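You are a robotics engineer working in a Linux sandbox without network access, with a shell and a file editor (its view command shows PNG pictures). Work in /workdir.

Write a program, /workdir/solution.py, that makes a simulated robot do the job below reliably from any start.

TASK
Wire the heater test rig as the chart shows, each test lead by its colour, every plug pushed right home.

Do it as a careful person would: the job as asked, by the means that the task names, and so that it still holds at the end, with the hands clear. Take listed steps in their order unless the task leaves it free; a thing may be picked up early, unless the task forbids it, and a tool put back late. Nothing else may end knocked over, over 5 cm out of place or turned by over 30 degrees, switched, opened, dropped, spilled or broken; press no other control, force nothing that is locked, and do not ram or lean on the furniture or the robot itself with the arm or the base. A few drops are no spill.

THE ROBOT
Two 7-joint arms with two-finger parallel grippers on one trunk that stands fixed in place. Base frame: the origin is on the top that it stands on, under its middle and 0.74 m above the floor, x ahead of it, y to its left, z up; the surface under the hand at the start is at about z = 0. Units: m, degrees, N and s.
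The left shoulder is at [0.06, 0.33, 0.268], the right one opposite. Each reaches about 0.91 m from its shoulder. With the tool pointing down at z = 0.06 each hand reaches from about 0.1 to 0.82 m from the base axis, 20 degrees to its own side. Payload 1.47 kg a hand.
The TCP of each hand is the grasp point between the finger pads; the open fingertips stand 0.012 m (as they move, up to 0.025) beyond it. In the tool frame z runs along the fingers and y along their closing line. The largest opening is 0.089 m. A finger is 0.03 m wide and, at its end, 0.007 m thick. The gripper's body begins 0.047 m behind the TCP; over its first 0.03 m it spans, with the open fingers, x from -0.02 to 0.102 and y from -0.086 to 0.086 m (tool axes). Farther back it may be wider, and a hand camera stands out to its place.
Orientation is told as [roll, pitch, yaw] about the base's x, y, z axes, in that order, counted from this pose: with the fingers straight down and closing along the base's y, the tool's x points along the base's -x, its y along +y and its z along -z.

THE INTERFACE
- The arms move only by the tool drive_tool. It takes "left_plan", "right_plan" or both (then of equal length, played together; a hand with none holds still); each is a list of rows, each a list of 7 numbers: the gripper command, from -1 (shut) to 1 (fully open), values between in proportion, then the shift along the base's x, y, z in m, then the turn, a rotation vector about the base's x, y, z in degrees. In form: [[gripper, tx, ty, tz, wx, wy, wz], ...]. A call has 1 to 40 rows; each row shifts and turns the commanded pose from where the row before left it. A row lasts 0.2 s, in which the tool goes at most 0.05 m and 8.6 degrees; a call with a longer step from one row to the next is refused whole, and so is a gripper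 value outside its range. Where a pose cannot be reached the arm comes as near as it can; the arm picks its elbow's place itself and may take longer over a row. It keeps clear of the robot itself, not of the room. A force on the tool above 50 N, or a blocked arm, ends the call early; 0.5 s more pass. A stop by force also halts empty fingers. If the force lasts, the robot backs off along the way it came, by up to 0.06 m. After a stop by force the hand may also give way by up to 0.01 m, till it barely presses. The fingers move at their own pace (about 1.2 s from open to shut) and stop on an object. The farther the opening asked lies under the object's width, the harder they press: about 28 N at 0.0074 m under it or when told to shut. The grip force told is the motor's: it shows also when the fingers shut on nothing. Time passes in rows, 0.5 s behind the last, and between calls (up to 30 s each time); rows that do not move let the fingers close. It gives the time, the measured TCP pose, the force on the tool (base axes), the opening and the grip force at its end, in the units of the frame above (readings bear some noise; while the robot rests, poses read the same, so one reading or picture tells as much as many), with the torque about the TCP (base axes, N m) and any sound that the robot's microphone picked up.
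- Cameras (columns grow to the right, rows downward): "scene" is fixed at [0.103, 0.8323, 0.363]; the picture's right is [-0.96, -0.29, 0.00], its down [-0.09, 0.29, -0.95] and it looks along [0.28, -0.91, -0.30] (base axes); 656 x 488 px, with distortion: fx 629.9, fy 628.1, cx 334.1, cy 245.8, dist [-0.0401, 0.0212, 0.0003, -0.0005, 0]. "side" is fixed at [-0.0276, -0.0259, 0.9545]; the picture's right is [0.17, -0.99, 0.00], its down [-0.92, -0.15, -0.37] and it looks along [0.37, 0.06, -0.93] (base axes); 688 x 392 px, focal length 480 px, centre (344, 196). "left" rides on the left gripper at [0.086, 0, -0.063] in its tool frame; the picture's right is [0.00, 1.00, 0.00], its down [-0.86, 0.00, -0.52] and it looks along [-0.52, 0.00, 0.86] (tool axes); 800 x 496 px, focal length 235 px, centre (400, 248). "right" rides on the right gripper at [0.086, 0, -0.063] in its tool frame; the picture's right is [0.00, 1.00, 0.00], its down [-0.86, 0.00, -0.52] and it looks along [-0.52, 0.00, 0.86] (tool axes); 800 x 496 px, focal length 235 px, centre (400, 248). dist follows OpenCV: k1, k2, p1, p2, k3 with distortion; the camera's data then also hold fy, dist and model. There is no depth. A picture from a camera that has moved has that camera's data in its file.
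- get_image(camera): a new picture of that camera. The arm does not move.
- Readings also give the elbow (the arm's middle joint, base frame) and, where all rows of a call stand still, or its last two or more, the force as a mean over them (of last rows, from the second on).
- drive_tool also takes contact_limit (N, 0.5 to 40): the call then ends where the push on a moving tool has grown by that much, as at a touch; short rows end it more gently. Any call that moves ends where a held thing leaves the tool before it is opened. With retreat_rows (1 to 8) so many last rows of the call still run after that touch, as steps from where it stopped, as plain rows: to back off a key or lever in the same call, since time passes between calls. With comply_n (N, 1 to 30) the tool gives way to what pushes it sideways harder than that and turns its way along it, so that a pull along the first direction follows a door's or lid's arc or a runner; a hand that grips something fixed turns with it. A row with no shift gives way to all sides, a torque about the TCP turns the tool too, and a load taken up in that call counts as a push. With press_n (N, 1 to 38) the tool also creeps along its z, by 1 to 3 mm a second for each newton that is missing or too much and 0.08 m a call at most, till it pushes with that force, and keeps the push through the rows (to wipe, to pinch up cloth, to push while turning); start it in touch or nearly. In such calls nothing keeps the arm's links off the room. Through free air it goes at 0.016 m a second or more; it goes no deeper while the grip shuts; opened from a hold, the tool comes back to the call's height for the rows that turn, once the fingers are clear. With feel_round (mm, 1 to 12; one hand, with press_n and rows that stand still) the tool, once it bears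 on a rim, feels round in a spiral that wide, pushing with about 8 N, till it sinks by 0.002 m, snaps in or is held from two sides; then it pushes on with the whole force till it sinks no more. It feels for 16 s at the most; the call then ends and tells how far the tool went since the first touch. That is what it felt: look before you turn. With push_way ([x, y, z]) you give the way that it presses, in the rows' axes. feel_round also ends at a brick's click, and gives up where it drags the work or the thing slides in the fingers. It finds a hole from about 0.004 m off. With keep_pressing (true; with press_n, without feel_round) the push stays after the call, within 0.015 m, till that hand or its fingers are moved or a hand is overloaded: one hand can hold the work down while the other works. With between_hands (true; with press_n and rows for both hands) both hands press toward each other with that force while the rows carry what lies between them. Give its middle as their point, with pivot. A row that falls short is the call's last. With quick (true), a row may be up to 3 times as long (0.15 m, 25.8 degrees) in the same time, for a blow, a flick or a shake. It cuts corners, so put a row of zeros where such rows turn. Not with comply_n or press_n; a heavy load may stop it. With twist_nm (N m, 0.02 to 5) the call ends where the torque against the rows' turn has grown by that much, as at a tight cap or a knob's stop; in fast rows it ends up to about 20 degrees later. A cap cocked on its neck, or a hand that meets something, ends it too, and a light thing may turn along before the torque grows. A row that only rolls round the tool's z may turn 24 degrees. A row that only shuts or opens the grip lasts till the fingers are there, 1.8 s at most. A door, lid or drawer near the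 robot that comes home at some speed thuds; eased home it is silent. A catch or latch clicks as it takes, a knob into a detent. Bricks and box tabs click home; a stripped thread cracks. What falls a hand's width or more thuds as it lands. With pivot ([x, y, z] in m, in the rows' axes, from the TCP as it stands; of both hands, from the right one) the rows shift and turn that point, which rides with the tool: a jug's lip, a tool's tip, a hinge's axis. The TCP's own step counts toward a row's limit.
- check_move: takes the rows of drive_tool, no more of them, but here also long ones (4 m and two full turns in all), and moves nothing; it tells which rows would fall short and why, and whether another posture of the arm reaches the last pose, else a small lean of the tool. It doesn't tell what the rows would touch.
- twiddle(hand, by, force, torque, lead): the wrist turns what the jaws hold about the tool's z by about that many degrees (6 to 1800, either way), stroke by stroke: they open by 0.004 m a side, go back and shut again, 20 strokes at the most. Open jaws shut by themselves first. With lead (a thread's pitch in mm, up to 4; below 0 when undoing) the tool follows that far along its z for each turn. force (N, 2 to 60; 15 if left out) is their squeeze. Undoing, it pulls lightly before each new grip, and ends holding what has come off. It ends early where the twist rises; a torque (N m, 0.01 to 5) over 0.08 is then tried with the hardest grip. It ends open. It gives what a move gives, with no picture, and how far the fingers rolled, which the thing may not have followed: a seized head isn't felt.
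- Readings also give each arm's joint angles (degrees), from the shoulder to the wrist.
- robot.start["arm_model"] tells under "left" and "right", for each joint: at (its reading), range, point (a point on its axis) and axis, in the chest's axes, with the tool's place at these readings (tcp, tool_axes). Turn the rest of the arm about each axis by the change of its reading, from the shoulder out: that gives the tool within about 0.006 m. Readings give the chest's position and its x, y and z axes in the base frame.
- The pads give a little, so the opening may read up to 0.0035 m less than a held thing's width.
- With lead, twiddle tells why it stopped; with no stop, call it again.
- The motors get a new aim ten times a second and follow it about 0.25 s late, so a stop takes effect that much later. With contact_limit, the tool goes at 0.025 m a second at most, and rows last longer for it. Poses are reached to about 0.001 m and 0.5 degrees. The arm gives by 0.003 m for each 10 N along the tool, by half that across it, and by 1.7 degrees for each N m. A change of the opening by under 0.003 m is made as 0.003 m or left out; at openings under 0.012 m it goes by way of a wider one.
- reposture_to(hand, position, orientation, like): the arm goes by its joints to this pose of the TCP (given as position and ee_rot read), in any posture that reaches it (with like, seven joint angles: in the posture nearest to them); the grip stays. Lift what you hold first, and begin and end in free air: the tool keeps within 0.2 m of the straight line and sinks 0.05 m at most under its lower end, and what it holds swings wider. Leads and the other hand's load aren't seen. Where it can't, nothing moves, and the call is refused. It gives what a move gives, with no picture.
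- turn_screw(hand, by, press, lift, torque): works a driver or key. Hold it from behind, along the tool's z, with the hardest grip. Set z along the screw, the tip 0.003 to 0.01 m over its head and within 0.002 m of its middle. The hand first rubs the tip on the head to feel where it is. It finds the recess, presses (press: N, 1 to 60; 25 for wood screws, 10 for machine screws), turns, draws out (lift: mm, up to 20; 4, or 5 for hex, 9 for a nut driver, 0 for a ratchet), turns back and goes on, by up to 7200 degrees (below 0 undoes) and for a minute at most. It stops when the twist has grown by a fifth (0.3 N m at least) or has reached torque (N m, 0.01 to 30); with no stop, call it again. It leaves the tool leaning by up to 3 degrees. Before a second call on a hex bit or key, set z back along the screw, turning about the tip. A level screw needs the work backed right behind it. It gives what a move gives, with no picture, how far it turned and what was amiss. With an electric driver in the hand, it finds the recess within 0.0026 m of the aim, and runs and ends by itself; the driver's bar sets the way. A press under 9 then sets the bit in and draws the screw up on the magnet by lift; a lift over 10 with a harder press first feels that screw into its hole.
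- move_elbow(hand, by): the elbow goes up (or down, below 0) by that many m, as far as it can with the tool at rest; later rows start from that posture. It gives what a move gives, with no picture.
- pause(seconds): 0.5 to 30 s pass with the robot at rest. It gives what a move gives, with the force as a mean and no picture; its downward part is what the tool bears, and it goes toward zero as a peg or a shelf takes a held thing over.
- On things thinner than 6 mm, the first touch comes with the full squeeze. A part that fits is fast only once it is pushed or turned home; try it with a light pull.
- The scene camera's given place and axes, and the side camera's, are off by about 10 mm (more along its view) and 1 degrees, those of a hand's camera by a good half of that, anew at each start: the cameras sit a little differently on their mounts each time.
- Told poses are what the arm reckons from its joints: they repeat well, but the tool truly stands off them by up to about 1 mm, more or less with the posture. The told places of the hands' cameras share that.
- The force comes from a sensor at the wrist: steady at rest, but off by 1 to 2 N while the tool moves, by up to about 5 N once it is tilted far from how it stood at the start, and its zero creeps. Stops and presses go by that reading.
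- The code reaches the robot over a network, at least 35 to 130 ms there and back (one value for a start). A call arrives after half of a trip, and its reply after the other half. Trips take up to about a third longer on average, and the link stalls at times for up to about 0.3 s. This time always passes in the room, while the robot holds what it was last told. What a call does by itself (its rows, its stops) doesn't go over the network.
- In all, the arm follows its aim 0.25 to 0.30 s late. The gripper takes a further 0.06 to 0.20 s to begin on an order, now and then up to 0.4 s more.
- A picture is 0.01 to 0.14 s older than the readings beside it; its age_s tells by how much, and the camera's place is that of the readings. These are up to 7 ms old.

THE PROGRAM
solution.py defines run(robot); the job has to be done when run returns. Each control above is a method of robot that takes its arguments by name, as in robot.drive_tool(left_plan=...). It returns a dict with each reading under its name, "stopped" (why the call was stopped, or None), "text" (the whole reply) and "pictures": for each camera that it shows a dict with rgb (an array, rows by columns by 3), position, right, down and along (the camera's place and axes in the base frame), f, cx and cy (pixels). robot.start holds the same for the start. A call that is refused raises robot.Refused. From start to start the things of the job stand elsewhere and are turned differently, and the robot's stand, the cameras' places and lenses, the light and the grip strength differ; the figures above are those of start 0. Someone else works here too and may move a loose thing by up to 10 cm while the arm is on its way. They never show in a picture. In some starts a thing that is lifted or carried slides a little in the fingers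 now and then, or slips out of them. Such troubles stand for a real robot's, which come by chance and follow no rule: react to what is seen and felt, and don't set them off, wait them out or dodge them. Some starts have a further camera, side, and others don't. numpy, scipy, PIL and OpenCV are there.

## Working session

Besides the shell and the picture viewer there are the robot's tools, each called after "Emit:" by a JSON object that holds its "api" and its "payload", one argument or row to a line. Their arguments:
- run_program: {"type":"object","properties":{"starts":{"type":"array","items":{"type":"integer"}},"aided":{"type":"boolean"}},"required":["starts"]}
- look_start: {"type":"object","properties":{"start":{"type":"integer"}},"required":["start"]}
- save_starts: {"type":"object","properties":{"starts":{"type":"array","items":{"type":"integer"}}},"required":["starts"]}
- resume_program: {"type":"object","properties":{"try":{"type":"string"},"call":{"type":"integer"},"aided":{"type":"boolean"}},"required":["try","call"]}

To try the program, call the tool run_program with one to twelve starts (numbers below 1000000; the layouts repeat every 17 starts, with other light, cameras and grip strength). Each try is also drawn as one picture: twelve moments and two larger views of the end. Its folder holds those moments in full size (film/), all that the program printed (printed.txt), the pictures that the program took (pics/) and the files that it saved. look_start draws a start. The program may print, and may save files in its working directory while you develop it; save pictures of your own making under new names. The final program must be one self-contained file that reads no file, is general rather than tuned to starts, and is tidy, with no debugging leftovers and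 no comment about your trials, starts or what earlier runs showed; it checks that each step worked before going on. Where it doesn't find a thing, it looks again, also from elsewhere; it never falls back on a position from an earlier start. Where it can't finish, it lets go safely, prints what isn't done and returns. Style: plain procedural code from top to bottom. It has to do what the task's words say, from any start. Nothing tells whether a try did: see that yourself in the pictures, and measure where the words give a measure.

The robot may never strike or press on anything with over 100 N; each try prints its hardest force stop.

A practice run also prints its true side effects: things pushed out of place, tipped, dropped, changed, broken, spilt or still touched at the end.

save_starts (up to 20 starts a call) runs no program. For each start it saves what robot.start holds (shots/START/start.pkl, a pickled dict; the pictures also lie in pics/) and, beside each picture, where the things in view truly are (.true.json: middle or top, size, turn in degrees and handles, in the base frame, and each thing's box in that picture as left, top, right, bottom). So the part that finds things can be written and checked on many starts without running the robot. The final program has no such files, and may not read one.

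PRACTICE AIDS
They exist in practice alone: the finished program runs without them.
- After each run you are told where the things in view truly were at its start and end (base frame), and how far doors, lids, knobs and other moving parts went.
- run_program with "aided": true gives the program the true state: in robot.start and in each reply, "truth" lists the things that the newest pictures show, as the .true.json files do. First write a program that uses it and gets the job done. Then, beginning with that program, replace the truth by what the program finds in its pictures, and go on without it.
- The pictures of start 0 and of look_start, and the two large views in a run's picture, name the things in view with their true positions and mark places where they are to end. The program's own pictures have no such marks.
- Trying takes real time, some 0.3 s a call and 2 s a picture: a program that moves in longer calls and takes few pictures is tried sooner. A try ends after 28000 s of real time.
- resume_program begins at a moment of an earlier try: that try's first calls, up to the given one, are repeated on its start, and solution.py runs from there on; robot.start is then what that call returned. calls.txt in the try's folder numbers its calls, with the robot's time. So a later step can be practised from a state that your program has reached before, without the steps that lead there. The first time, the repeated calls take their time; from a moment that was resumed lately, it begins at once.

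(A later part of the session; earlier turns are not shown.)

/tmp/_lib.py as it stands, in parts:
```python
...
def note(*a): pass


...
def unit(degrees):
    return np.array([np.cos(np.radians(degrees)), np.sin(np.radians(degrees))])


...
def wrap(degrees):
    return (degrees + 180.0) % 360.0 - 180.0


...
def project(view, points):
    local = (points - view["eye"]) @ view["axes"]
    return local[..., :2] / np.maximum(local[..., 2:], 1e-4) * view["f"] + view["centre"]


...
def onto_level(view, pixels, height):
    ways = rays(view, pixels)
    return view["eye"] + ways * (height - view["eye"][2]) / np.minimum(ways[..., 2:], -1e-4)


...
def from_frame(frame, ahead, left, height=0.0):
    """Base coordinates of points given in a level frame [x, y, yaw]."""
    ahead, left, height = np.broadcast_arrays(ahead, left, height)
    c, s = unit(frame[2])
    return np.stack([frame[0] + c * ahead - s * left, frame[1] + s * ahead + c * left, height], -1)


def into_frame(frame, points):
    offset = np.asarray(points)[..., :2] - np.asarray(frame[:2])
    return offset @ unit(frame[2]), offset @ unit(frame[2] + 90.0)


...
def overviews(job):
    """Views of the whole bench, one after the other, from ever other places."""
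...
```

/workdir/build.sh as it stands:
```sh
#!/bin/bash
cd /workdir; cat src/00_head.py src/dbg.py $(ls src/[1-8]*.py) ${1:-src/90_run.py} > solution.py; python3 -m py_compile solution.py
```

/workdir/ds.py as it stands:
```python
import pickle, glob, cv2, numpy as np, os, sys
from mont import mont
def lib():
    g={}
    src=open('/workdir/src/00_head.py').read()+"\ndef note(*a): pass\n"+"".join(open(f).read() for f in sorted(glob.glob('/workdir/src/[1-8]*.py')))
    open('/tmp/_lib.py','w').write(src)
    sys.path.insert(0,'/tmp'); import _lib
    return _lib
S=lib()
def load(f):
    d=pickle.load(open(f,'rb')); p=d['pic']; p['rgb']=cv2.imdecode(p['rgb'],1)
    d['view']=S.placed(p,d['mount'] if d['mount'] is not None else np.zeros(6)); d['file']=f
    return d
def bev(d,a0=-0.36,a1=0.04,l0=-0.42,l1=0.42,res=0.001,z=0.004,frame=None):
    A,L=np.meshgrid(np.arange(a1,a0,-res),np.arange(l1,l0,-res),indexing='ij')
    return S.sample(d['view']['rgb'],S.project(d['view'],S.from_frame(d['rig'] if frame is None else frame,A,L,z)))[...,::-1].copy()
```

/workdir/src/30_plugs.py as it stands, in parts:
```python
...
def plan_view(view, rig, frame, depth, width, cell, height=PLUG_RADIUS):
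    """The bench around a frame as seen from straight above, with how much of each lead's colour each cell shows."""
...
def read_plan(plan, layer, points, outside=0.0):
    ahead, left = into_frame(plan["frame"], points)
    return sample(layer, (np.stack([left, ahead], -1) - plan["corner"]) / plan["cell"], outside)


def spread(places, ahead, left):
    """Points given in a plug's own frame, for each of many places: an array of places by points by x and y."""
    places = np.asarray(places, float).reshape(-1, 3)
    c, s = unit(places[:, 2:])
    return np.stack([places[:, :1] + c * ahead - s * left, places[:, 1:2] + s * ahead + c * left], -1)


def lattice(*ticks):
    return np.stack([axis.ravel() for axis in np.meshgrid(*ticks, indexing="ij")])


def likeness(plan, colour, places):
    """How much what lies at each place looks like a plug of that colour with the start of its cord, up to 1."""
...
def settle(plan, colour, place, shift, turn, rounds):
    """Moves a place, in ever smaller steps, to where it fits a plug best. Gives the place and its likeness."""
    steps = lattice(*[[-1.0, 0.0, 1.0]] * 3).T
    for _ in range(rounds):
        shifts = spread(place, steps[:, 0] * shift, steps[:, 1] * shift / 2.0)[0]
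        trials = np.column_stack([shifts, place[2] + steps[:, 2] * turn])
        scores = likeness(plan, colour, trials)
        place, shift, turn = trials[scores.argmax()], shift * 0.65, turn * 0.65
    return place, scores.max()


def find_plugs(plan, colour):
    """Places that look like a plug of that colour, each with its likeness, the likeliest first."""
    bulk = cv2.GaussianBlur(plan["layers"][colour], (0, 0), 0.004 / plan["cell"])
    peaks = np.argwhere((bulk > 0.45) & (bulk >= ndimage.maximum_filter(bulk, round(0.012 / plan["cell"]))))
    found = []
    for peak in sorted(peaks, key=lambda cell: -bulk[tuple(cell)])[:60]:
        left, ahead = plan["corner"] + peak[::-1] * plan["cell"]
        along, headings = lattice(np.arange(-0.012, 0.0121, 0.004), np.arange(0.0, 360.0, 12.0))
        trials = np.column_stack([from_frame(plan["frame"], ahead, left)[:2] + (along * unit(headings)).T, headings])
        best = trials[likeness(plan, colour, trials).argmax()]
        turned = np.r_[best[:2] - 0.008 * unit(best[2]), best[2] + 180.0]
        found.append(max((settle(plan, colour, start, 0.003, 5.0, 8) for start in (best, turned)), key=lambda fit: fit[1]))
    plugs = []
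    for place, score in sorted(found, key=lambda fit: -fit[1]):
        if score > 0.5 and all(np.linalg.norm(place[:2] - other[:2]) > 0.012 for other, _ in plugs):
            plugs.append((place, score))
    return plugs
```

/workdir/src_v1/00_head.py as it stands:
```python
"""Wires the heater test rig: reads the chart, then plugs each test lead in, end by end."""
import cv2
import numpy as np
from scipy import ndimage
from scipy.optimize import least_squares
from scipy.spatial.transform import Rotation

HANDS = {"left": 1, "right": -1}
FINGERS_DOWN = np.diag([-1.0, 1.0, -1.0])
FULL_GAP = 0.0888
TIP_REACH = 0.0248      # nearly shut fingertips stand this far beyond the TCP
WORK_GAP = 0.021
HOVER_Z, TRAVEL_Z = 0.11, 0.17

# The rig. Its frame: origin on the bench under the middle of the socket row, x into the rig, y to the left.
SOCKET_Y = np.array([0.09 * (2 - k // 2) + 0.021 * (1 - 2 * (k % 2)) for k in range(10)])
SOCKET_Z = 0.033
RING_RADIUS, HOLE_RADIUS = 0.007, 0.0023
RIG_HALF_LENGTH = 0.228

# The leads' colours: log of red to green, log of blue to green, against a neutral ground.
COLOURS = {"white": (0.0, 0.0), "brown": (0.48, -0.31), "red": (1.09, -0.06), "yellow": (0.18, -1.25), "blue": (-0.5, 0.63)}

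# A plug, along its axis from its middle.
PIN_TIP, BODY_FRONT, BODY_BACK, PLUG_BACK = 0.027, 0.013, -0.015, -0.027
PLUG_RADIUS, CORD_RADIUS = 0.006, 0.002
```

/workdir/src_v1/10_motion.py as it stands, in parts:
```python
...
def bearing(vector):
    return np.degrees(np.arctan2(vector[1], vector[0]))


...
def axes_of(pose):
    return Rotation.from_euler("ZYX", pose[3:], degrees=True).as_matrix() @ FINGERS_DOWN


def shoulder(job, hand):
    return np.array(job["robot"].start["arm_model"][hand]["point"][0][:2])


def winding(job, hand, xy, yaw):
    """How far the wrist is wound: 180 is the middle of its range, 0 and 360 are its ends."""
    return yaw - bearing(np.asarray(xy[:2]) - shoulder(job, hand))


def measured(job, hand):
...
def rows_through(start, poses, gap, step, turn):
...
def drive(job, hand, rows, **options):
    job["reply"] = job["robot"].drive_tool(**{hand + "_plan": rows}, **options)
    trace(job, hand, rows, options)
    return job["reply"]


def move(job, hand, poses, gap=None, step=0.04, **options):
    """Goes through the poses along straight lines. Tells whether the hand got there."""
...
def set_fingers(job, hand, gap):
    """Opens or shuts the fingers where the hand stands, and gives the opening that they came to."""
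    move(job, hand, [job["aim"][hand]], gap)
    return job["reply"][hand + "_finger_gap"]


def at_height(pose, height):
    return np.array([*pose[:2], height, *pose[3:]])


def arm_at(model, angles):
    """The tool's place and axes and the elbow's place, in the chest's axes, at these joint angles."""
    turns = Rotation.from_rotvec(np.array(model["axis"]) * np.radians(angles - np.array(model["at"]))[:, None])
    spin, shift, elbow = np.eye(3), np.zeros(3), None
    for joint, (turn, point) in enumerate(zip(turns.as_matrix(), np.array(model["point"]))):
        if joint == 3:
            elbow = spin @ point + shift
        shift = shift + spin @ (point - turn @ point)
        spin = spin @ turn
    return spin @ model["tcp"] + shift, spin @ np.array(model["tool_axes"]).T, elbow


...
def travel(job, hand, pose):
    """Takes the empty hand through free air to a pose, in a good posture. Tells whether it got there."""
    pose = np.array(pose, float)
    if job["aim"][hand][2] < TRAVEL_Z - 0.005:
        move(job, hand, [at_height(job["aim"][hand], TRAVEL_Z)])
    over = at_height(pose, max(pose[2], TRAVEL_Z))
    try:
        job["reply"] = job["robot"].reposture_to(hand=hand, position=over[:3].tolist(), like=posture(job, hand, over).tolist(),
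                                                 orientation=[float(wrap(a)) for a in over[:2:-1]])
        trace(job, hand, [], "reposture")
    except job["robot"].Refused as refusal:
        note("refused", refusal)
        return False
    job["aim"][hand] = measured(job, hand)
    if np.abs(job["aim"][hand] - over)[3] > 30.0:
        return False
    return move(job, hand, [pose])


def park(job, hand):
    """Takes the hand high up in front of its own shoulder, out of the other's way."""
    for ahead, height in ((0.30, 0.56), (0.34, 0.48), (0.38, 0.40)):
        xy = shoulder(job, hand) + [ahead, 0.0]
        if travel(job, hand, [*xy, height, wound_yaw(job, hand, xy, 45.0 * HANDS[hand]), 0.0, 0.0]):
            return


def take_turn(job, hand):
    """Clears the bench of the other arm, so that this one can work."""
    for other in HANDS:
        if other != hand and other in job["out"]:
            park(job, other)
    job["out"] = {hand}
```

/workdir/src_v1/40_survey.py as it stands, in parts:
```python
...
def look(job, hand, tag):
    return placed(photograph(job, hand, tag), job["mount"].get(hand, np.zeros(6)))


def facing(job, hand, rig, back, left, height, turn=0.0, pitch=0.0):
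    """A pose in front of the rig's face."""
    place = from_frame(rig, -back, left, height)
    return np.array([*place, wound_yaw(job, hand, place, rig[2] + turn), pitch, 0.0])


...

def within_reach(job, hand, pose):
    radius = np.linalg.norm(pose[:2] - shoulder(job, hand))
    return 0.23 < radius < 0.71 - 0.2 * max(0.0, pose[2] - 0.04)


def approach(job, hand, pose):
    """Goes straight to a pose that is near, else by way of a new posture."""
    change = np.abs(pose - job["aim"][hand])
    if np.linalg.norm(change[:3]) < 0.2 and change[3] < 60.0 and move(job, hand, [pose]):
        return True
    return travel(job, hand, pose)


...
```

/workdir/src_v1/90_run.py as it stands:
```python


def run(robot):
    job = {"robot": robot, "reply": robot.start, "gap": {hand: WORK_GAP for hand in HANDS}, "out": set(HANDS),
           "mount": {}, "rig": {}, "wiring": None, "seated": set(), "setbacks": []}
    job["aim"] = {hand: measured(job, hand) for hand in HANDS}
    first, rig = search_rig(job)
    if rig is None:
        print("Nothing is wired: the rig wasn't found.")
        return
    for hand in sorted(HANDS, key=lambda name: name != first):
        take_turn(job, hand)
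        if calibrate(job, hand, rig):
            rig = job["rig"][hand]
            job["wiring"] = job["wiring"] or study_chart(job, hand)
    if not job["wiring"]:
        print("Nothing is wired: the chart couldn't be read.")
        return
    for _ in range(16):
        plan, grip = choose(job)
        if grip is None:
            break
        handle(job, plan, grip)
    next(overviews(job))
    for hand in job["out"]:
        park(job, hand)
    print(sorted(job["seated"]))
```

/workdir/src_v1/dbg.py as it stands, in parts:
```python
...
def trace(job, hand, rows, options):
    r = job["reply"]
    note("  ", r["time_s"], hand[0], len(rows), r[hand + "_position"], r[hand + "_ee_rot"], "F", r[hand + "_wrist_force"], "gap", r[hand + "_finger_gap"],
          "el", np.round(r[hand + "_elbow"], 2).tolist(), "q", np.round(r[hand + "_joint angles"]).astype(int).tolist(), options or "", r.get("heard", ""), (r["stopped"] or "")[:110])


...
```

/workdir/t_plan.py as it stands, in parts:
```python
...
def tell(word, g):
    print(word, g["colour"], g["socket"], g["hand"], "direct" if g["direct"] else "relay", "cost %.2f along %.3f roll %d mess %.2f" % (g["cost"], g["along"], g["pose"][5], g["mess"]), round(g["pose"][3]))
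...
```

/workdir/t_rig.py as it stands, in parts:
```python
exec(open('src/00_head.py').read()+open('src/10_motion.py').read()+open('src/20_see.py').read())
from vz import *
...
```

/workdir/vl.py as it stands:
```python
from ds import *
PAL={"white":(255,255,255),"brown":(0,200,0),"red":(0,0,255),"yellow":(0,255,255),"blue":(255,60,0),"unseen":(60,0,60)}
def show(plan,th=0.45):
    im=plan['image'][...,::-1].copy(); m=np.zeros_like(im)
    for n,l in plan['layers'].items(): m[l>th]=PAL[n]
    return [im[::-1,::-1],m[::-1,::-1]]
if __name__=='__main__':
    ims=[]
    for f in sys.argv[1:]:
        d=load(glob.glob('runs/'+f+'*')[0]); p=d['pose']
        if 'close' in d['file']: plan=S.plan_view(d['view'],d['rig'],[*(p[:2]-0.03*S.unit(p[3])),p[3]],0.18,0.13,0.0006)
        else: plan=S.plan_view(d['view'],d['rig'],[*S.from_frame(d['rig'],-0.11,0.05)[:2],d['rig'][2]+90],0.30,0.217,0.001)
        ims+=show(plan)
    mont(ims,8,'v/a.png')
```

View /workdir/v/a.png

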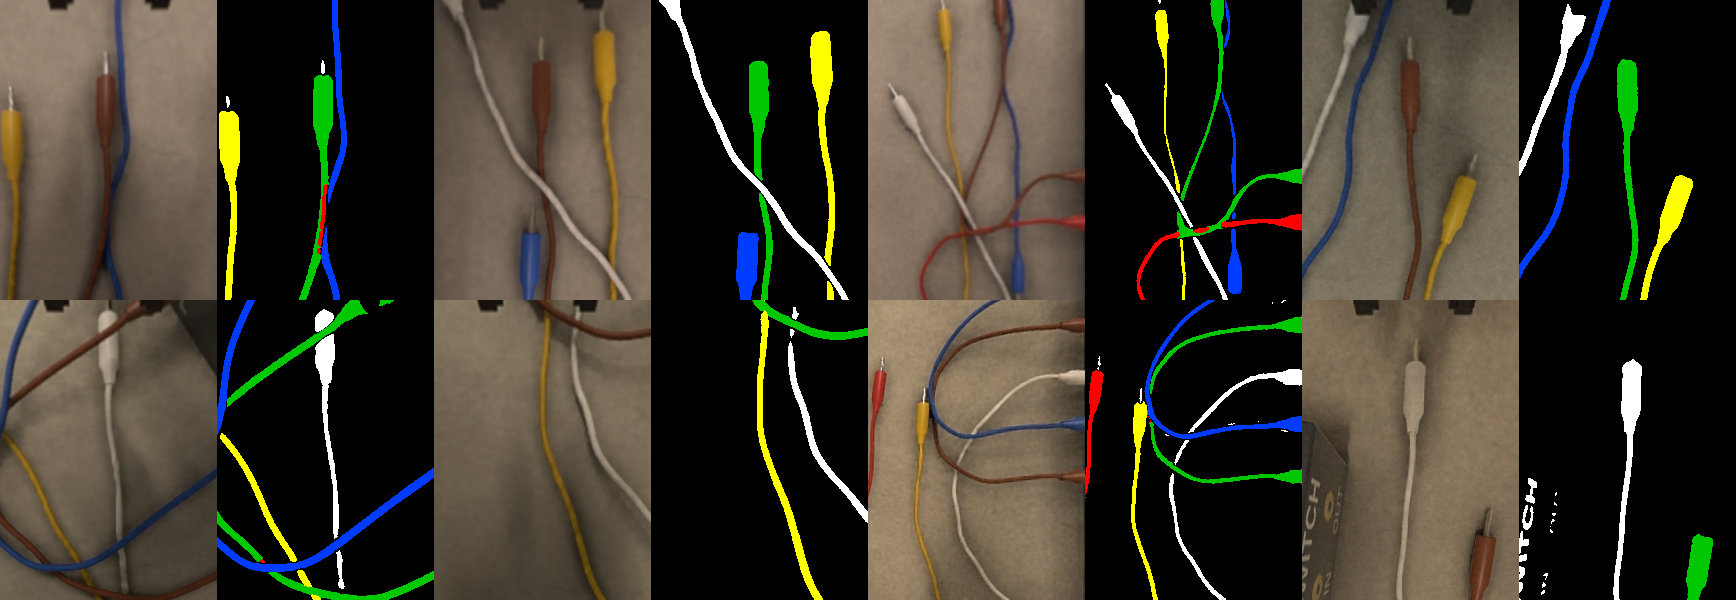

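```bash
cd /workdir && python3 - <<'EOF'
p='src/30_plugs.py'; s=open(p).read()
s=s.replace('''    bulk = cv2.GaussianBlur(plan["layers"][colour], (0, 0), 0.004 / plan["cell"])
    peaks = np.argwhere((bulk > 0.45) & (bulk >= ndimage.maximum_filter(bulk, round(0.012 / plan["cell"]))))''','''    near, around = (cv2.GaussianBlur(plan["layers"][colour], (0, 0), size / plan["cell"]) for size in (0.004, 0.014))
    bulk = near - around
    peaks = np.argwhere((bulk > 0.25) & (around < 0.5) & (bulk >= ndimage.maximum_filter(bulk, round(0.012 / plan["cell"]))))''')
open(p,'w').write(s)
EOF
python3 t_plug.py '006_*' | cut -c1-130 | grep -v "^('[byr]" | head -24;  python3 vl.py 006_start8/p007 006_start10/p020 006_start6/p018 006_start7/p007
```

```text
false start0/p020_over.pkl white 0.79 [-0.049 -0.161]
false start0/p020_over.pkl white 0.76 [-0.033  0.19 ]
false start0/p020_over.pkl blue 0.67 [-0.142  0.348]
false start1/p007_over.pkl white 0.73 [-0.057 -0.207]
false start1/p018_over.pkl red 0.72 [-0.181  0.261]
false start1/p019_over.pkl yellow 0.75 [-0.223  0.258]
missed start1/p019_over.pkl yellow [-0.226  0.28 ]
false start10/p008_over.pkl white 0.9 [-0.041  0.144]
missed start10/p008_over.pkl white [-0.042  0.156]
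false start10/p008_over.pkl yellow 0.73 [-0.15  0.09]
false start10/p020_over.pkl white 0.74 [-0.041  0.137]
false start10/p020_over.pkl red 0.74 [-0.19  -0.132]
false start11/p007_over.pkl red 0.7 [-0.2   -0.112]
false start11/p018_over.pkl white 0.7 [-0.035 -0.15 ]
false start11/p018_over.pkl red 0.7 [-0.242  0.227]
false start11/p019_over.pkl white 0.75 [-0.04   0.164]
false start11/p019_over.pkl white 0.69 [-0.034 -0.149]
false start11/p019_over.pkl white 0.67 [-0.034 -0.11 ]
false start15/p006_over.pkl white 0.66 [-0.032  0.05 ]
false start15/p006_over.pkl white 0.66 [-0.046 -0.219]
missed start15/p006_over.pkl red [-0.188 -0.319]
false start15/p006_over.pkl yellow 0.78 [-0.14  -0.091]
false start16/p018_over.pkl white 0.77 [-0.048  0.196]
false start16/p018_over.pkl red 0.67 [-0.262 -0.134]
```

View /workdir/v/a.png

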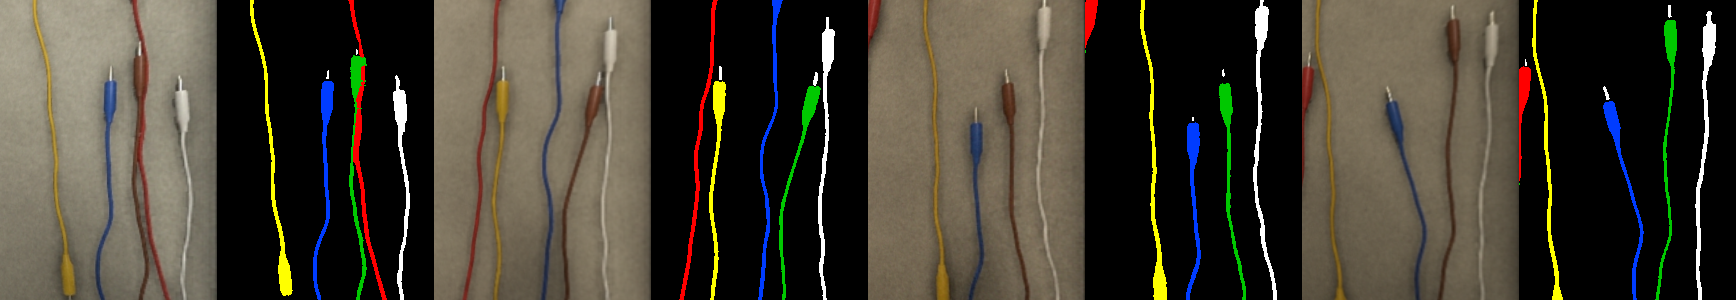

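```bash
cd /workdir && python3 - <<'EOF'
p='src/30_plugs.py'; s=open(p).read()
s=s.replace('''        best = trials[likeness(plan, colour, trials).argmax()]
        turned = np.r_[best[:2] - 0.008 * unit(best[2]), best[2] + 180.0]
''','''        scores = likeness(plan, colour, trials)
        best = trials[scores.argmax()]
        turned = trials[(scores * (np.abs(wrap(headings - best[2])) > 90.0)).argmax()]
''').replace("np.arange(-0.012, 0.0121, 0.004)","np.arange(-0.016, 0.0161, 0.004)").replace("other[:2]) > 0.012","other[:2]) > 0.035").replace("[:60]:","[:40]:")
open(p,'w').write(s)
EOF
python3 t_plug.py '00[67]_*' | cut -c1-130 > /tmp/o.txt; grep "^(" /tmp/o.txt; grep -c false /tmp/o.txt; grep false /tmp/o.txt | sort -k4 -n -r | head -8; grep missed /tmp/o.txt | awk '{gsub(/[\[\]]/,""); if ($4<-0.02) print}' | awk '{k=substr($2,1,8) $3 substr($4,1,5); if(!(k in s)){s[k]=1; print}}' | head -20
```

```text
('blue', False) 231 [0.59 0.95 0.97 0.98] [-4.54 -1.58  0.69  4.87] [-4.85 -1.78 -0.08  3.37] [-178.51   -5.28   -1.4    52.28]
('blue', True) 26 [0.97 0.97 0.98 0.98] [-2.74 -0.7   0.43  4.77] [-1.78 -0.8   0.04  1.89] [ -4.39  -2.18   0.01 179.43]
('brown', False) 214 [0.63 0.77 0.97 0.99] [-3.7  -1.61  1.29  4.15] [-3.42 -1.59  0.16  3.04] [-29.26 -19.77  -0.53  32.07]
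('brown', True) 26 [0.92 0.95 0.98 0.98] [-1.24 -0.5   0.63  1.84] [-1.19 -1.02 -0.18  2.04] [-6.77 -1.59 -0.05  5.17]
('red', False) 195 [0.76 0.94 0.98 0.99] [-6.1  -2.34  0.86  6.77] [-4.31 -2.3  -0.04  2.83] [-44.36  -1.99   0.44  77.98]
('red', True) 21 [0.97 0.97 0.98 0.99] [-1.09 -0.34  0.27  3.72] [-1.   -0.69  0.12  2.13] [ -3.4   -1.18   0.11 178.52]
('white', False) 192 [0.82 0.92 0.95 0.98] [-3.84 -2.17  0.5   9.9 ] [-5.04 -2.95  1.09  4.04] [-47.33  -8.52   0.56  22.64]
('white', True) 28 [0.85 0.87 0.96 0.98] [-2.86 -2.09 -0.03  2.44] [-2.81 -1.57 -0.42  1.27] [-7.97 -5.17  0.    8.32]
('yellow', False) 242 [0.82 0.95 0.97 0.99] [-2.69 -1.44  1.13  3.98] [-3.34 -1.68 -0.34  2.42] [-49.19  -2.03   0.01  86.93]
('yellow', True) 32 [0.89 0.95 0.98 0.98] [-3.74 -3.36 -0.02  9.72] [-1.57 -1.12 -0.42  1.67] [-179.29   -1.39    0.37    1.22]
64
false start10/p008_over.pkl white 0.9 [-0.041  0.144]
false start8/p020_over.pkl white 0.87 [-0.258 -0.44 ]
false start0/p045_close_white.pkl white 0.79 [-0.046  0.164]
false start1/p019_over.pkl yellow 0.75 [-0.223  0.258]
false start11/p039_close_brown.pkl brown 0.74 [-0.085  0.18 ]
false start7/p020_over.pkl blue 0.72 [-0.15   0.341]
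false start3/p042_over.pkl red 0.72 [-0.081 -0.081]
false start3/p021_over.pkl red 0.72 [-0.095 -0.073]
missed start1/p019_over.pkl yellow -0.226  0.28 
missed start10/p008_over.pkl white -0.042  0.156
missed start15/p006_over.pkl red -0.188 -0.319
missed start6/p007_over.pkl red -0.275 -0.182
missed start0/p051_over.pkl white -0.022  0.11 
```

```bash
cd /workdir && python3 - <<'EOF'
def sub(p,*pairs):
    s=open(p).read()
    for a,b in pairs:
        assert a in s,(p,a)
        s=s.replace(a,b)
    open(p,'w').write(s)
open('edit.py','w').write('''def sub(p,*pairs):
    p='/workdir/src/'+p
    s=open(p).read()
    for a,b in pairs:
        assert a in s,(p,a)
        s=s.replace(a,b)
    open(p,'w').write(s)
def fn(p,name,text):
    import re
    p='/workdir/src/'+p
    s=open(p).read()
    a=s.index('def '+name+'(')
    m=re.search(r'\\n\\n\\n(def |# )',s[a:])
    b=a+m.start() if m else len(s.rstrip())
    s=s[:a]+text.strip()+s[b:] if text.strip() else s[:a].rstrip('\\n')+s[b:]
    open(p,'w').write(s)
''')
sub('src/00_head.py',('WORK_GAP = 0.021\nHOVER_Z, TRAVEL_Z = 0.11, 0.17','WORK_GAP, LOOK_GAP = 0.019, 0.07\nCARRY_Z, HOVER_Z, TRAVEL_Z = 0.09, 0.12, 0.17'))
sub('src/10_motion.py',
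('''    trace(job, hand, rows, options)
''','''    job["heard"] += str(job["reply"].get("heard"))
    trace(job, hand, rows, options)
'''),
('''def arm_at(model''','''def drawn_back(pose, distance):
    return np.r_[pose[:3] - distance * axes_of(pose)[:, 2], pose[3:]]


def columns(job):
    """Where the arms' feet and the robot's mast stand, each with how far a hand has to keep from it."""
    return [(shoulder(job, hand), 0.19) for hand in HANDS] + [(np.array([-0.04, 0.0]), 0.16)]


def leeway(job, xy):
    """How much nearer to the robot itself a hand at that place could come."""
    return min(np.linalg.norm(xy[:2] - middle) - radius for middle, radius in columns(job))


def kept_off(job, pose, margin):
    """The nearest pose with that much leeway."""
    pose = np.array(pose, float)
    for middle, radius in columns(job):
        offset = pose[:2] - middle
        pose[:2] = middle + offset * max(1.0, (radius + margin) / np.linalg.norm(offset))
    return pose


def arm_at(model'''),
('''        move(job, hand, [at_height(job["aim"][hand], TRAVEL_Z)])
    over = at_height(pose, max(pose[2], TRAVEL_Z))
''','''        move(job, hand, [kept_off(job, at_height(job["aim"][hand], height), margin) for height, margin in ((HOVER_Z, 0.02), (TRAVEL_Z, 0.07))])
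    over = kept_off(job, at_height(pose, max(pose[2], TRAVEL_Z)), 0.07)
'''),
('    return move(job, hand, [pose])\n','    return move(job, hand, [pose], LOOK_GAP)\n'),
('((0.30, 0.56), (0.34, 0.48), (0.38, 0.40))','((0.26, 0.61), (0.30, 0.54), (0.36, 0.44))'))
sub('src/30_plugs.py',('''def find_plugs''','''def trace_cord(plan, colour, place, count):
    """Up to so many places along the cord behind a plug, a centimetre apart."""
    spots = [np.r_[place[:2] + PLUG_BACK * unit(place[2]), place[2]]]
    turns, lengths = np.arange(-24.0, 25.0, 4.0), -np.arange(0.003, 0.022, 0.003)
    for _ in range(count):
        trials = np.column_stack([np.tile(spots[-1][:2], (len(turns), 1)), spots[-1][2] + turns])
        shown = read_plan(plan, plan["layers"][colour], spread(trials, lengths, 0.0)).mean(1) - 0.003 * np.abs(turns)
        if shown.max() < 0.15:
            break
        heading = trials[shown.argmax(), 2]
        spots.append(np.r_[spots[-1][:2] - 0.01 * unit(heading), heading])
    return spots[1:]


def find_plugs'''),
('''        found.append(max((settle(plan, colour, start, 0.003, 5.0, 8) for start in (best, turned)), key=lambda fit: fit[1]))
''','''        for start in (best, turned):
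            place, score = settle(plan, colour, start, 0.003, 5.0, 8)
            found.append((place, score - 0.025 * (4 - len(trace_cord(plan, colour, place, 4)))))
'''))
sub('src/40_survey.py',('''    return 0.23 < radius < 0.71 - 0.2 * max(0.0, pose[2] - 0.04)''','''    return leeway(job, pose) > margin and radius < 0.71 - 0.2 * max(0.0, pose[2] - 0.04)'''),
('def within_reach(job, hand, pose):','def within_reach(job, hand, pose, margin=0.03):'))
EOF
cat > src/50_plan.py <<'EOF'


# ---------------------------------------------------------------- choosing what to take, and how

def sockets_of(job, colour):
    return [k for k, name in enumerate(job["wiring"]) if name == colour]


def empty_sockets(job, colour):
    return [k for k in sockets_of(job, colour) if k not in job["seated"]]


def seat(rig, socket):
    """The place of a plug that is right home in that socket."""
    return np.array([*from_frame(rig, -BODY_FRONT, SOCKET_Y[socket])[:2], rig[2]])


def setbacks(job, kind, place):
    """How often something of that kind has gone wrong at that place."""
    return sum(what == kind and np.linalg.norm(place[:2] - where[:2]) < 0.015 for what, where in job["setbacks"])


def loose_plugs(job, hand, view, plan, colour):
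    """The plugs of a colour that lie on the bench, with their likeness; not the rig, the seated plugs or the arms' feet."""
    rig, plugs = job["rig"][hand], []
    for place, score in find_plugs(plan, colour):
        ahead, left = into_frame(rig, place)
        raised = onto_level(view, project(view, np.array([*place[:2], PLUG_RADIUS])), SOCKET_Z)
        on_rig = ahead > -0.003 and abs(left) < RIG_HALF_LENGTH + 0.5 * ahead
        seated = any(np.linalg.norm(raised[:2] - seat(rig, k)[:2]) < 0.015 for k in sockets_of(job, colour) if k in job["seated"])
        on_foot = any(np.linalg.norm(place[:2] - shoulder(job, arm)) < 0.075 for arm in HANDS)
        score -= 0.12 * setbacks(job, colour, place)
        if score > 0.6 and not (on_rig or seated or on_foot):
            plugs.append((place, score))
    return sorted(plugs, key=lambda plug: -plug[1])


def litter(plan, colour, places, half_length, inner, outer):
    """Square centimetres of other things beside each place, from inner to outer on both sides of its middle line."""
    ahead, side, left = lattice(np.arange(-half_length, half_length + 0.001, 0.002), [-1.0, 1.0], np.arange(inner + 0.001, outer, 0.002))
    others = np.max([layer for name, layer in plan["layers"].items() if name != colour], 0)
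    return 0.04 * (read_plan(plan, others, spread(places, ahead, side * left), 1.0) > 0.45).sum(1)


def holds_along(plan, colour, place):
    """Places to hold a plug or its cord, each with how far it lies ahead of the plug's middle and how much is in the fingers' way."""
    alongs = np.arange(0.012, -0.026, -0.004)
    cord = trace_cord(plan, colour, place, 14)
    spots = [np.r_[place[:2] + along * unit(place[2]), place[2]] for along in alongs] + cord
    alongs = np.r_[alongs, PLUG_BACK - 0.01 * np.arange(1, len(cord) + 1)]
    across = np.maximum(0.0, litter(plan, colour, spots, 0.017, 0.0, 0.004) - 0.4 * (alongs > -0.002) - 0.08)
    beside = litter(plan, colour, spots, 0.015, 0.004, 0.010) + litter(plan, None, spots, 0.015, 0.010, WORK_GAP / 2 + 0.008)
    return zip(alongs, spots, 12.0 * np.minimum(across, 0.4) + np.where(alongs > PLUG_BACK, 1.5, 7.0) * np.minimum(beside, 1.5))


def grip_pose(spot, yaw, roll, radius):
    """The pose that holds a round thing lying at that spot with the lower fingertip just over the bench,
    and how far the thing's axis then is beyond the TCP."""
    lean = np.radians(abs(roll))
    beyond = TIP_REACH - (radius - 0.0004 - (WORK_GAP / 2 + 0.007) * np.sin(lean)) / np.cos(lean)
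    return drawn_back(np.array([*spot[:2], radius, yaw, 0.0, roll]), beyond), beyond


def has_room(job, hand, pose):
    """Whether fingers, knuckles and camera stay off the rig and the seated plugs at that pose."""
    along, side, rise = lattice([-0.015, 0.0, 0.015], [-1.0, 1.0], np.arange(0.0, 0.1, 0.004))
    flare = np.interp(rise, [0.016, 0.018, 0.04, 0.048, 0.062, 0.068, 0.1], [0.0075, 0.012, 0.012, 0.018, 0.031, 0.045, 0.05])
    back, across = lattice([0.03, 0.066, 0.102], [-0.045, 0.0, 0.045])
    outline = np.vstack([np.column_stack([along, side * (WORK_GAP / 2 + flare), TIP_REACH - rise]),
                         np.column_stack([back, across, np.full(9, -0.047)])])
    points = pose[:3] + outline @ axes_of(pose).T
    ahead, left = into_frame(job["rig"][hand], points)
    height = np.where(np.abs(left) < RIG_HALF_LENGTH + 0.003, 0.076 * (ahead > -0.003) + 0.022 * (ahead > 0.015), 0.0)
    for socket in job["seated"]:
        height = np.maximum(height, 0.042 * ((np.abs(left - SOCKET_Y[socket]) < 0.01) & (ahead > -0.046)))
    return bool(np.all((height == 0.0) | (points[:, 2] > height)))


def can_hold_at(job, hand, xy, yaw, margin=0.0):
    return within_reach(job, hand, np.array([*xy[:2], HOVER_Z]), margin) and -8.0 < winding(job, hand, xy, yaw) < 368.0


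def socket_yaw(job, hand, yaw, socket):
    """The yaw at the socket for a plug held at that yaw, turning the way that leaves its cord a plain loop."""
    side = 60.0 if socket == max(sockets_of(job, job["wiring"][socket])) else -60.0
    return yaw + wrap(job["rig"][hand][2] - yaw - side) + side


def can_plug_in(job, hand, yaw, socket):
    return can_hold_at(job, hand, seat(job["rig"][hand], socket), socket_yaw(job, hand, yaw, socket))


def ways_to_hold(job, spot, margin=0.0):
    """Each hand and yaw that can hold something lying at that spot, and whether the hand then faces its way."""
    yaws = wrap(spot[2]) + 180.0 * np.arange(-3, 4)
    return [(hand, yaw, abs(wrap(yaw - spot[2])) < 90.0) for hand in job["rig"] for yaw in yaws if can_hold_at(job, hand, spot, yaw, margin)]


def least_lean(job, hand, spot, yaw, radius):
    """The most upright grip at that spot that has room, as grip_pose gives it; None if there is none."""
    for roll in (0, 4, -4, 8, -8, 10, -10, 12, -12, 15, -15):
        pose, beyond = grip_pose(spot, yaw, roll, radius)
        if beyond < TIP_REACH - 0.001 and has_room(job, hand, pose):
            return pose, beyond
    return None, None


def best_grip(job, plan, colour, place, socket, like=None):
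    """The cheapest grip on that plug or its cord: one that serves to plug it in, else one to lay it down better.

    With like, only grips by the same hand at about the same yaw count."""
    grips = []
    for along, spot, clutter in holds_along(plan, colour, place):
        for hand, yaw, facing_on in ways_to_hold(job, spot):
            if (along < -0.07 and not facing_on) or (like and (hand != like["hand"] or abs(yaw - like["pose"][3]) > 80.0)):
                continue
            pose, beyond = least_lean(job, hand, spot, yaw, PLUG_RADIUS if along > PLUG_BACK else CORD_RADIUS)
            if pose is None:
                continue
            direct = facing_on and -0.021 < along < -0.003 and beyond < TIP_REACH - 0.002 and can_plug_in(job, hand, yaw, socket)
            stretch = np.linalg.norm(spot[:2] - shoulder(job, hand))
            cost = 20.0 * abs(along + 0.008) + 0.04 * abs(pose[5]) + clutter + 3.0 * (not direct) + 0.5 * (not facing_on)
            cost += 5.0 * max(0.0, abs(stretch - 0.46) - 0.16) + 3.0 * setbacks(job, hand, spot) + 1.5 * setbacks(job, "grip", spot)
            grips.append({"cost": cost, "hand": hand, "pose": pose, "beyond": beyond, "along": along, "spot": spot,
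                          "direct": direct, "colour": colour, "place": place, "socket": socket, "mess": clutter})
    return min(grips, key=lambda grip: grip["cost"], default=None)


def trouble_ahead(job, rig, place, far_end, socket):
    """How ill it suits to begin a lead with that plug.

    The leads nearest the rig go first, as the loops will cover them; and the far end should be drawn to where it can be reached."""
    ahead, left = into_frame(rig, np.array([place[:2], far_end]))
    folding = max(0.0, (left[0] - SOCKET_Y[socket]) * np.sign(left[0] - left[1]))
    anchor = from_frame(rig, -0.06, SOCKET_Y[socket])[:2]
    trailing = anchor + (far_end - anchor) * min(1.0, 0.3 / np.linalg.norm(far_end - anchor))
    return 6.0 - 40.0 * ahead.mean() + 6.0 * folding + 2.0 * (leeway(job, trailing) < 0.04)


def next_grip(job, hand, view):
    """The best grip that this view of the bench offers. A lead with one end in comes before the others."""
    rig, grips = job["rig"][hand], []
    plan = plan_view(view, rig, [*from_frame(rig, -0.16, 0.0)[:2], rig[2]], 0.56, 1.1, 0.001)
    for colour in COLOURS:
        empty = empty_sockets(job, colour)
        plugs = loose_plugs(job, hand, view, plan, colour)[:len(empty)] if empty else []
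        note("plugs", colour, [np.round([*into_frame(rig, p), wrap(p[2] - rig[2]), s], 3).tolist() for p, s in plugs])
        for k, (place, score) in enumerate(plugs):
            socket = empty[0 if wrap(place[2] - rig[2]) > 0.0 else -1]
            grip = best_grip(job, plan, colour, place, socket)
            if grip:
                far_end = plugs[1 - k][0][:2] if len(plugs) == 2 else place[:2] - 0.36 * unit(place[2])
                rank = grip["cost"] + 20.0 * max(0.0, 0.85 - score)
                rank += trouble_ahead(job, rig, place, far_end, socket) if len(empty) == 2 else 0.0
                grips.append(dict(grip, rank=rank, score=score, far_end=far_end, bench=plan))
    return min(grips, key=lambda grip: grip["rank"], default=None)


def lies_ready(job, place, socket):
    """Whether a plug lying about there could be taken straight to that socket."""
    return any(facing_on and can_plug_in(job, hand, yaw, socket) and 15.0 < winding(job, hand, place, yaw) < 345.0
               and has_room(job, hand, grip_pose(place, yaw, 0.0, PLUG_RADIUS)[0])
               for hand, yaw, facing_on in ways_to_hold(job, place, 0.045))


def resting_pose(job, grip):
    """Where to set the hand down so that its plug comes to lie clear, within its cord's reach, and ready to be plugged in."""
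    hand, colour, spot, length, rig = grip["hand"], grip["colour"], grip["spot"], -grip["along"], job["rig"][grip["hand"]]
    ahead, left, turn = lattice(np.arange(-0.30, -0.06, 0.012), np.arange(-0.30, 0.28, 0.02), np.arange(-120.0, 121.0, 20.0))
    spots, headings = from_frame(rig, ahead, left)[:, :2], spot[2] + turn
    costs = np.abs(np.linalg.norm(spots - spot[:2], axis=1) - 0.03) + 0.0008 * np.abs(turn)
    if length < 0.05:
        places = np.column_stack([spots + length * unit(headings).T, headings])
    else:
        trail = grip["place"][:2] - spots
        places = np.column_stack([spots + trail * np.minimum(1.0, length / np.linalg.norm(trail, axis=1))[:, None], bearing(trail.T)])
        costs += 0.003 * np.abs(wrap(places[:, 2] - headings))
    anchors = [from_frame(rig, -0.06, SOCKET_Y[k])[:2] for k in sockets_of(job, colour) if k in job["seated"]]
    chords = spots - (anchors[0] if anchors else grip["far_end"])
    spans, bends = np.linalg.norm(chords, axis=1) + length, np.abs(wrap(bearing(chords.T) - headings))
    if anchors:
        costs += 0.002 * np.maximum(0.0, bends - 50.0) + np.maximum(0.0, 0.2 - spans) + np.where(spans > 0.295, np.inf, 0.0)
    else:
        costs += 0.002 * np.maximum(0.0, bends - 15.0) + 2.0 * np.maximum(0.0, 0.39 - spans)
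    order = np.argsort(costs)[:4000]
    costs = costs[order] + sum(weight * litter(grip["bench"], colour, places[order], half_length, 0.0, half_width)
                               for weight, half_length, half_width in ((0.15, 0.03, 0.014), (0.025, 0.04, 0.03)))
    best = (np.inf, None)
    for cost, k in sorted(zip(costs, order)):
        if cost >= best[0]:
            break
        pose = np.array([*spots[k], TIP_REACH + 0.002, grip["pose"][3] + turn[k], 0.0, 0.0])
        if can_hold_at(job, hand, pose, pose[3], 0.01) and has_room(job, hand, pose):
            cost += 0.4 * (not lies_ready(job, places[k], grip["socket"])) + 0.1 * setbacks(job, "laid", pose)
            best = min(best, (cost + 3.0 * max(0.0, 0.045 - leeway(job, places[k])), pose), key=lambda choice: choice[0])
    return best[1]
EOF
cat > src/60_work.py <<'EOF'


# ---------------------------------------------------------------- handling the plugs

def view_from(job, back, left, height, pitch, tag):
    """A view from that place in front of the rig, by whichever hand gets there; the hand at work is asked first."""
    for hand in sorted(job["rig"], key=lambda name: name not in job["out"]):
        pose = kept_off(job, facing(job, hand, job["rig"][hand], back, left, height, 0.0, pitch), 0.04)
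        if within_reach(job, hand, pose):
            take_turn(job, hand)
            if travel(job, hand, pose):
                return hand, look(job, hand, tag)
    return None, None


def choose(job):
    """Looks over the bench, from as many places as it takes, and picks the next grip."""
    begun = [colour for colour in COLOURS if len(empty_sockets(job, colour)) == 1]
    grips = []
    for back, left, pitch in ((0.12, 0.0, 9), (0.12, -0.17, 9), (0.12, 0.17, 9), (0.16, 0.0, 24)):
        hand, view = view_from(job, back, left, 0.24, pitch, "over")
        grip = next_grip(job, hand, view) if view else None
        if grip:
            grips.append(grip)
            if grip["score"] > 0.8 and (grip["colour"] in begun or not begun):
                break
    return min(grips, key=lambda grip: grip["rank"], default=None)


def close_in(job, grip):
    """Brings the hand over the chosen spot and works the grip out anew from a close picture."""
    hand, colour = grip["hand"], grip["colour"]
    take_turn(job, hand)
    for go in (travel, approach, approach):
        hover = np.array([*grip["spot"][:2], HOVER_Z, grip["pose"][3], 0.0, 0.0])
        if not go(job, hand, hover):
            job["setbacks"].append((hand, grip["spot"]))
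            return None
        view = look(job, hand, "close_" + colour)
        plan = plan_view(view, job["rig"][hand], [*(grip["spot"][:2] + grip["place"][:2]) / 2, hover[3]], 0.3, 0.26, 0.0006)
        near = [place for place, _ in loose_plugs(job, hand, view, plan, colour) if np.linalg.norm(place[:2] - grip["place"][:2]) < 0.035]
        if not near:
            job["setbacks"].append((colour, grip["place"]))
            return None
        better = best_grip(job, plan, colour, near[0], grip["socket"], grip)
        if better is None:
            job["setbacks"].append((hand, grip["spot"]))
            return None
        grip = dict(grip, **better)
        tell("close", grip)
        if np.linalg.norm(grip["spot"][:2] - hover[:2]) < (0.02 if grip["direct"] else 0.06) and abs(grip["pose"][3] - hover[3]) < 30.0:
            break
    return grip


def lower(job, hand, pose):
    """Lowers the nearly shut fingers to a pose, gently at the end. Gives how far they stopped from it."""
    set_fingers(job, hand, WORK_GAP)
    if move(job, hand, [drawn_back(pose, HOVER_Z - pose[2]), drawn_back(pose, 0.045)], step=0.02):
        move(job, hand, [drawn_back(pose, back) for back in np.linspace(0.01, 0.0, 6)], step=0.005, contact_limit=5.0)
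    return np.linalg.norm(measured(job, hand)[:3] - pose[:3])


def take(job, grip):
    """Shuts the fingers on the plug or cord, and notes how deep it sits in them. Tells whether they hold it alone."""
    hand, on_plug = grip["hand"], grip["along"] > PLUG_BACK
    if lower(job, hand, drawn_back(grip["pose"], 0.0 if on_plug else -0.001)) > 0.008:
        return False
    gap = set_fingers(job, hand, 0.0)
    if on_plug and gap > 0.0133:
        # A cord beside the plug is caught too: take the plug from just above it.
        set_fingers(job, hand, WORK_GAP)
        move(job, hand, [drawn_back(job["aim"][hand], 0.0035)])
        gap = set_fingers(job, hand, 0.0)
    short = (grip["pose"][:3] - measured(job, hand)[:3]) @ axes_of(grip["pose"])[:, 2]
    grip["beyond"] = min(grip["beyond"] + short, TIP_REACH - 0.001)
    grip["direct"] = grip["direct"] and gap > 0.0105
    note("took", gap, round(short, 4))
    return 0.0015 < gap < (0.0133 if grip["along"] > -0.05 else 0.0055)


def let_go(job, hand):
    set_fingers(job, hand, WORK_GAP)
    move(job, hand, [drawn_back(job["aim"][hand], max(HOVER_Z - job["aim"][hand][2], 0.0))], step=0.02)


def carry(job, hand, goal):
    """Lifts what the hand holds and takes it over a pose. Tells whether it got there with the same hold."""
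    held = job["reply"][hand + "_finger_gap"]
    lifted, goal = drawn_back(job["aim"][hand], CARRY_Z - job["aim"][hand][2]), at_height(goal, CARRY_Z)
    way = [kept_off(job, lifted + (goal - lifted) * part, -0.01) for part in (0.25, 0.5, 0.75)]
    arrived = move(job, hand, [lifted], step=0.015) and move(job, hand, way + [goal], step=0.02)
    return arrived and job["reply"][hand + "_finger_gap"] > 0.8 * held


def lay_down(job, grip):
    """Sets what the hand still holds down at a better place."""
    hand = grip["hand"]
    pose = resting_pose(job, grip) if job["reply"][hand + "_finger_gap"] > 0.0015 else None
    note("lay down", None if pose is None else np.round([*into_frame(job["rig"][hand], pose), wrap(pose[3] - job["rig"][hand][2])], 3))
    if pose is not None:
        job["setbacks"].append(("laid", pose))
        carry(job, hand, pose)
    if job["reply"][hand + "_finger_gap"] > 0.0015:
        move(job, hand, [at_height(job["aim"][hand], TIP_REACH + 0.004)], step=0.005, contact_limit=4.0)


def socket_pose(job, hand, socket, yaw, out, beyond):
    """The pose that holds a plug in line with a socket, the TCP so far out from the rig's face."""
    return np.array([*from_frame(job["rig"][hand], -out, SOCKET_Y[socket], SOCKET_Z + beyond), yaw, 0.0, 0.0])


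def press_home(job, hand, most):
    """Pushes the held plug on in short steps, with the hand kept level and free of side loads,
    till it has snapped in and bears, or the push reaches so many newtons. Tells whether it snapped in."""
    way, start = np.r_[unit(job["rig"][hand][2]), 0.0], measured(job, hand)
    for _ in range(16):
        force, now = np.array(job["reply"][hand + "_wrist_force"]), measured(job, hand)
        push, gone = -force @ way, (now - start)[:3] @ way
        if push > (12.0 if "snap" in job["heard"] else most) or gone > 0.015:
            break
        goal = job["aim"][hand] + np.r_[0.003 * way + (force + push * way) / 3500.0, 0.0, -now[4], 0.0]
        stopped = drive(job, hand, rows_through(job["aim"][hand], [goal] * 2, 0.0, 0.04, 7.5))["stopped"]
        job["aim"][hand] = measured(job, hand) if stopped else goal
        if stopped:
            break
    note("press", round(push), round(gone, 4), "snap" in job["heard"])
    move(job, hand, [np.r_[start[:3] + (gone - push / 10000.0) * way, start[3], 0.0, 0.0]], step=0.005)
    return "snap" in job["heard"]


def start_pin(job, grip, yaw):
    """Carries the held plug to its socket and feels its pin into the hole. Gives how deep the pin is in."""
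    hand, rig, length = grip["hand"], job["rig"][grip["hand"]], PIN_TIP - grip["along"]
    far, near, level, inside = (socket_pose(job, hand, grip["socket"], yaw, length - depth, grip["beyond"] + rise)
                                for depth, rise in ((-0.016, 0.0), (-0.010, 0.012), (-0.006, 0.0), (0.010, 0.0)))
    if not (carry(job, hand, kept_off(job, far, -0.012)) and move(job, hand, [near, level], step=0.005, contact_limit=8.0)):
        return 0.0
    move(job, hand, [inside], step=0.002, contact_limit=5.0)
    if into_frame(rig, measured(job, hand))[0] + length < 0.007:
        note("feel", round(into_frame(rig, measured(job, hand))[0] + length, 4))
        drive(job, hand, [[-1.0] + [0.0] * 6] * 4, press_n=10.0, feel_round=5.0, push_way=[*unit(rig[2]).tolist(), 0.0])
        job["aim"][hand] = measured(job, hand)
        note("off", np.round([into_frame(rig, job["aim"][hand])[0] + length, into_frame(rig, job["aim"][hand])[1] - SOCKET_Y[grip["socket"]], job["aim"][hand][2] - level[2]], 4))
    return into_frame(rig, measured(job, hand))[0] + length


def plug_in(job, grip):
    """Puts the held plug into its socket and pushes it home; else draws it out again. Tells whether it is home."""
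    hand, socket, rig = grip["hand"], grip["socket"], job["rig"][grip["hand"]]
    yaw = socket_yaw(job, hand, grip["pose"][3], socket)
    job["heard"] = ""
    depth = start_pin(job, grip, yaw)
    if depth > 0.0065:
        if press_home(job, hand, 22.0):
            return True
        # A harder push would slide along the plug's body, so the fingers go behind its shoulder.
        grip["along"] = TAIL_HOLD
        set_fingers(job, hand, WORK_GAP)
        move(job, hand, [socket_pose(job, hand, socket, yaw, PIN_TIP - TAIL_HOLD - 0.011, TIP_REACH - 0.007)], step=0.005)
        if set_fingers(job, hand, 0.0) > 0.005 and press_home(job, hand, 38.0):
            return True
    pose = job["aim"][hand]
    inside = into_frame(rig, pose)[0] + PIN_TIP - grip["along"]
    if inside > -0.004 and job["reply"][hand + "_finger_gap"] > 0.005:
        # Only a plug that is home stays in against a light pull.
        came_out = move(job, hand, [pose - (inside + 0.006) * np.r_[unit(rig[2]), np.zeros(4)]], step=0.003, contact_limit=12.0)
        note("pulled", came_out)
        return depth > 0.0065 and not came_out
    return False


def handle(job, grip):
    """One go at a plug: plugs it in if it can be held for that, else lays it down better."""
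    tell("plan", grip)
    grip = close_in(job, grip)
    if grip is None:
        return
    if not take(job, grip):
        job["setbacks"].append(("grip", grip["spot"]))
    elif grip["direct"] and plug_in(job, grip):
        job["seated"].add(grip["socket"])
        note("SEATED")
    else:
        job["setbacks"].append(("grip", grip["spot"]))
        lay_down(job, grip)
    let_go(job, grip["hand"])


def seated_fit(job, hand, view, socket):
    """How much a plug of the right colour shows in that socket, and how far it stands out from being home."""
    rig = job["rig"][hand]
    place, colour = seat(rig, socket), job["wiring"][socket]
    fit, score = settle(plan_view(view, rig, place, 0.16, 0.12, 0.0006, SOCKET_Z), colour, place, 0.005, 2.0, 9)
    return score, -into_frame(place, fit)[0]


def inspect(job):
    for sockets in ((0, 1, 2), (3, 4, 5, 6), (7, 8, 9)):
        hand, view = view_from(job, 0.01, SOCKET_Y[list(sockets)].mean(), 0.14, 0, "check")
        if view:
            note("check", *["%d:%.2f/%.1f" % (k, *np.multiply(seated_fit(job, hand, view, k), [1, 1000])) for k in sockets])
EOF
python3 - <<'EOF'
from edit import *
sub('00_head.py',('PLUG_RADIUS, CORD_RADIUS = 0.006, 0.002','PLUG_RADIUS, CORD_RADIUS = 0.006, 0.002\nTAIL_HOLD = -0.033      # held here, the fingers\' edges lie just behind the body'))
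sub('90_run.py',('''    for _ in range(16):
        plan, grip = choose(job)
        if grip is None:
            break
        handle(job, plan, grip)
    next(overviews(job))
''','''    for _ in range(22):
        grip = choose(job) if len(job["seated"]) < 10 else None
        if grip is None:
            break
        handle(job, grip)
    inspect(job)
    view_from(job, 0.12, 0.0, 0.24, 9, "over")
'''),('"setbacks": []}','"setbacks": [], "heard": ""}'))
sub('40_survey.py',('change[3] < 60.0 and move(job, hand, [pose]):','change[3] < 60.0 and move(job, hand, [pose], LOOK_GAP):'))
EOF
./build.sh; cat t_plan.py
```

```text
from ds import *
import time,types
S.note=print
W="blue brown white blue brown red yellow white red yellow".split()
def mkjob(s,d):
    st=pickle.load(open(f'shots/{s%17}/start.pkl','rb'))
    return {"robot":types.SimpleNamespace(start=st),"rig":{h:d['rig'] for h in S.HANDS},"wiring":W,"seated":set(),"setbacks":[],"reply":st}
def tell(word, g):
    print(word, g["colour"], g["socket"], g["hand"], "direct" if g["direct"] else "relay", "cost %.2f along %.3f roll %d mess %.2f" % (g["cost"], g["along"], g["pose"][5], g["mess"]), round(g["pose"][3]))
if __name__=='__main__':
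  S.note=lambda *a:None
  for s in (0,1,6,8,10,15,16):
    d=load(sorted(glob.glob(f'runs/006_start{s}/*over*'))[-2]); job=mkjob(s,d); t=time.time()
    plan=S.bench_plan(job,d['hand'],d['view'])
    g=S.next_grip(job,d['hand'],d['view'],plan,list(S.COLOURS)); tell(s,g); t1=time.time()
    p=S.resting_pose(job,plan,g); print('   rest',np.round(p,3),round(t1-t,1),round(time.time()-t1,1))
    for c in S.COLOURS:
        for pl in S.loose_plugs(job,d['hand'],d['view'],plan,c)[:2]:
            g=S.best_grip(job,plan,c,pl,S.sockets_of(job,c)[0 if S.wrap(pl[2]-d['rig'][2])>0 else -1])
            if g is None: print('    none',c)
            elif g['cost']>0.6: tell('     ',g)
```

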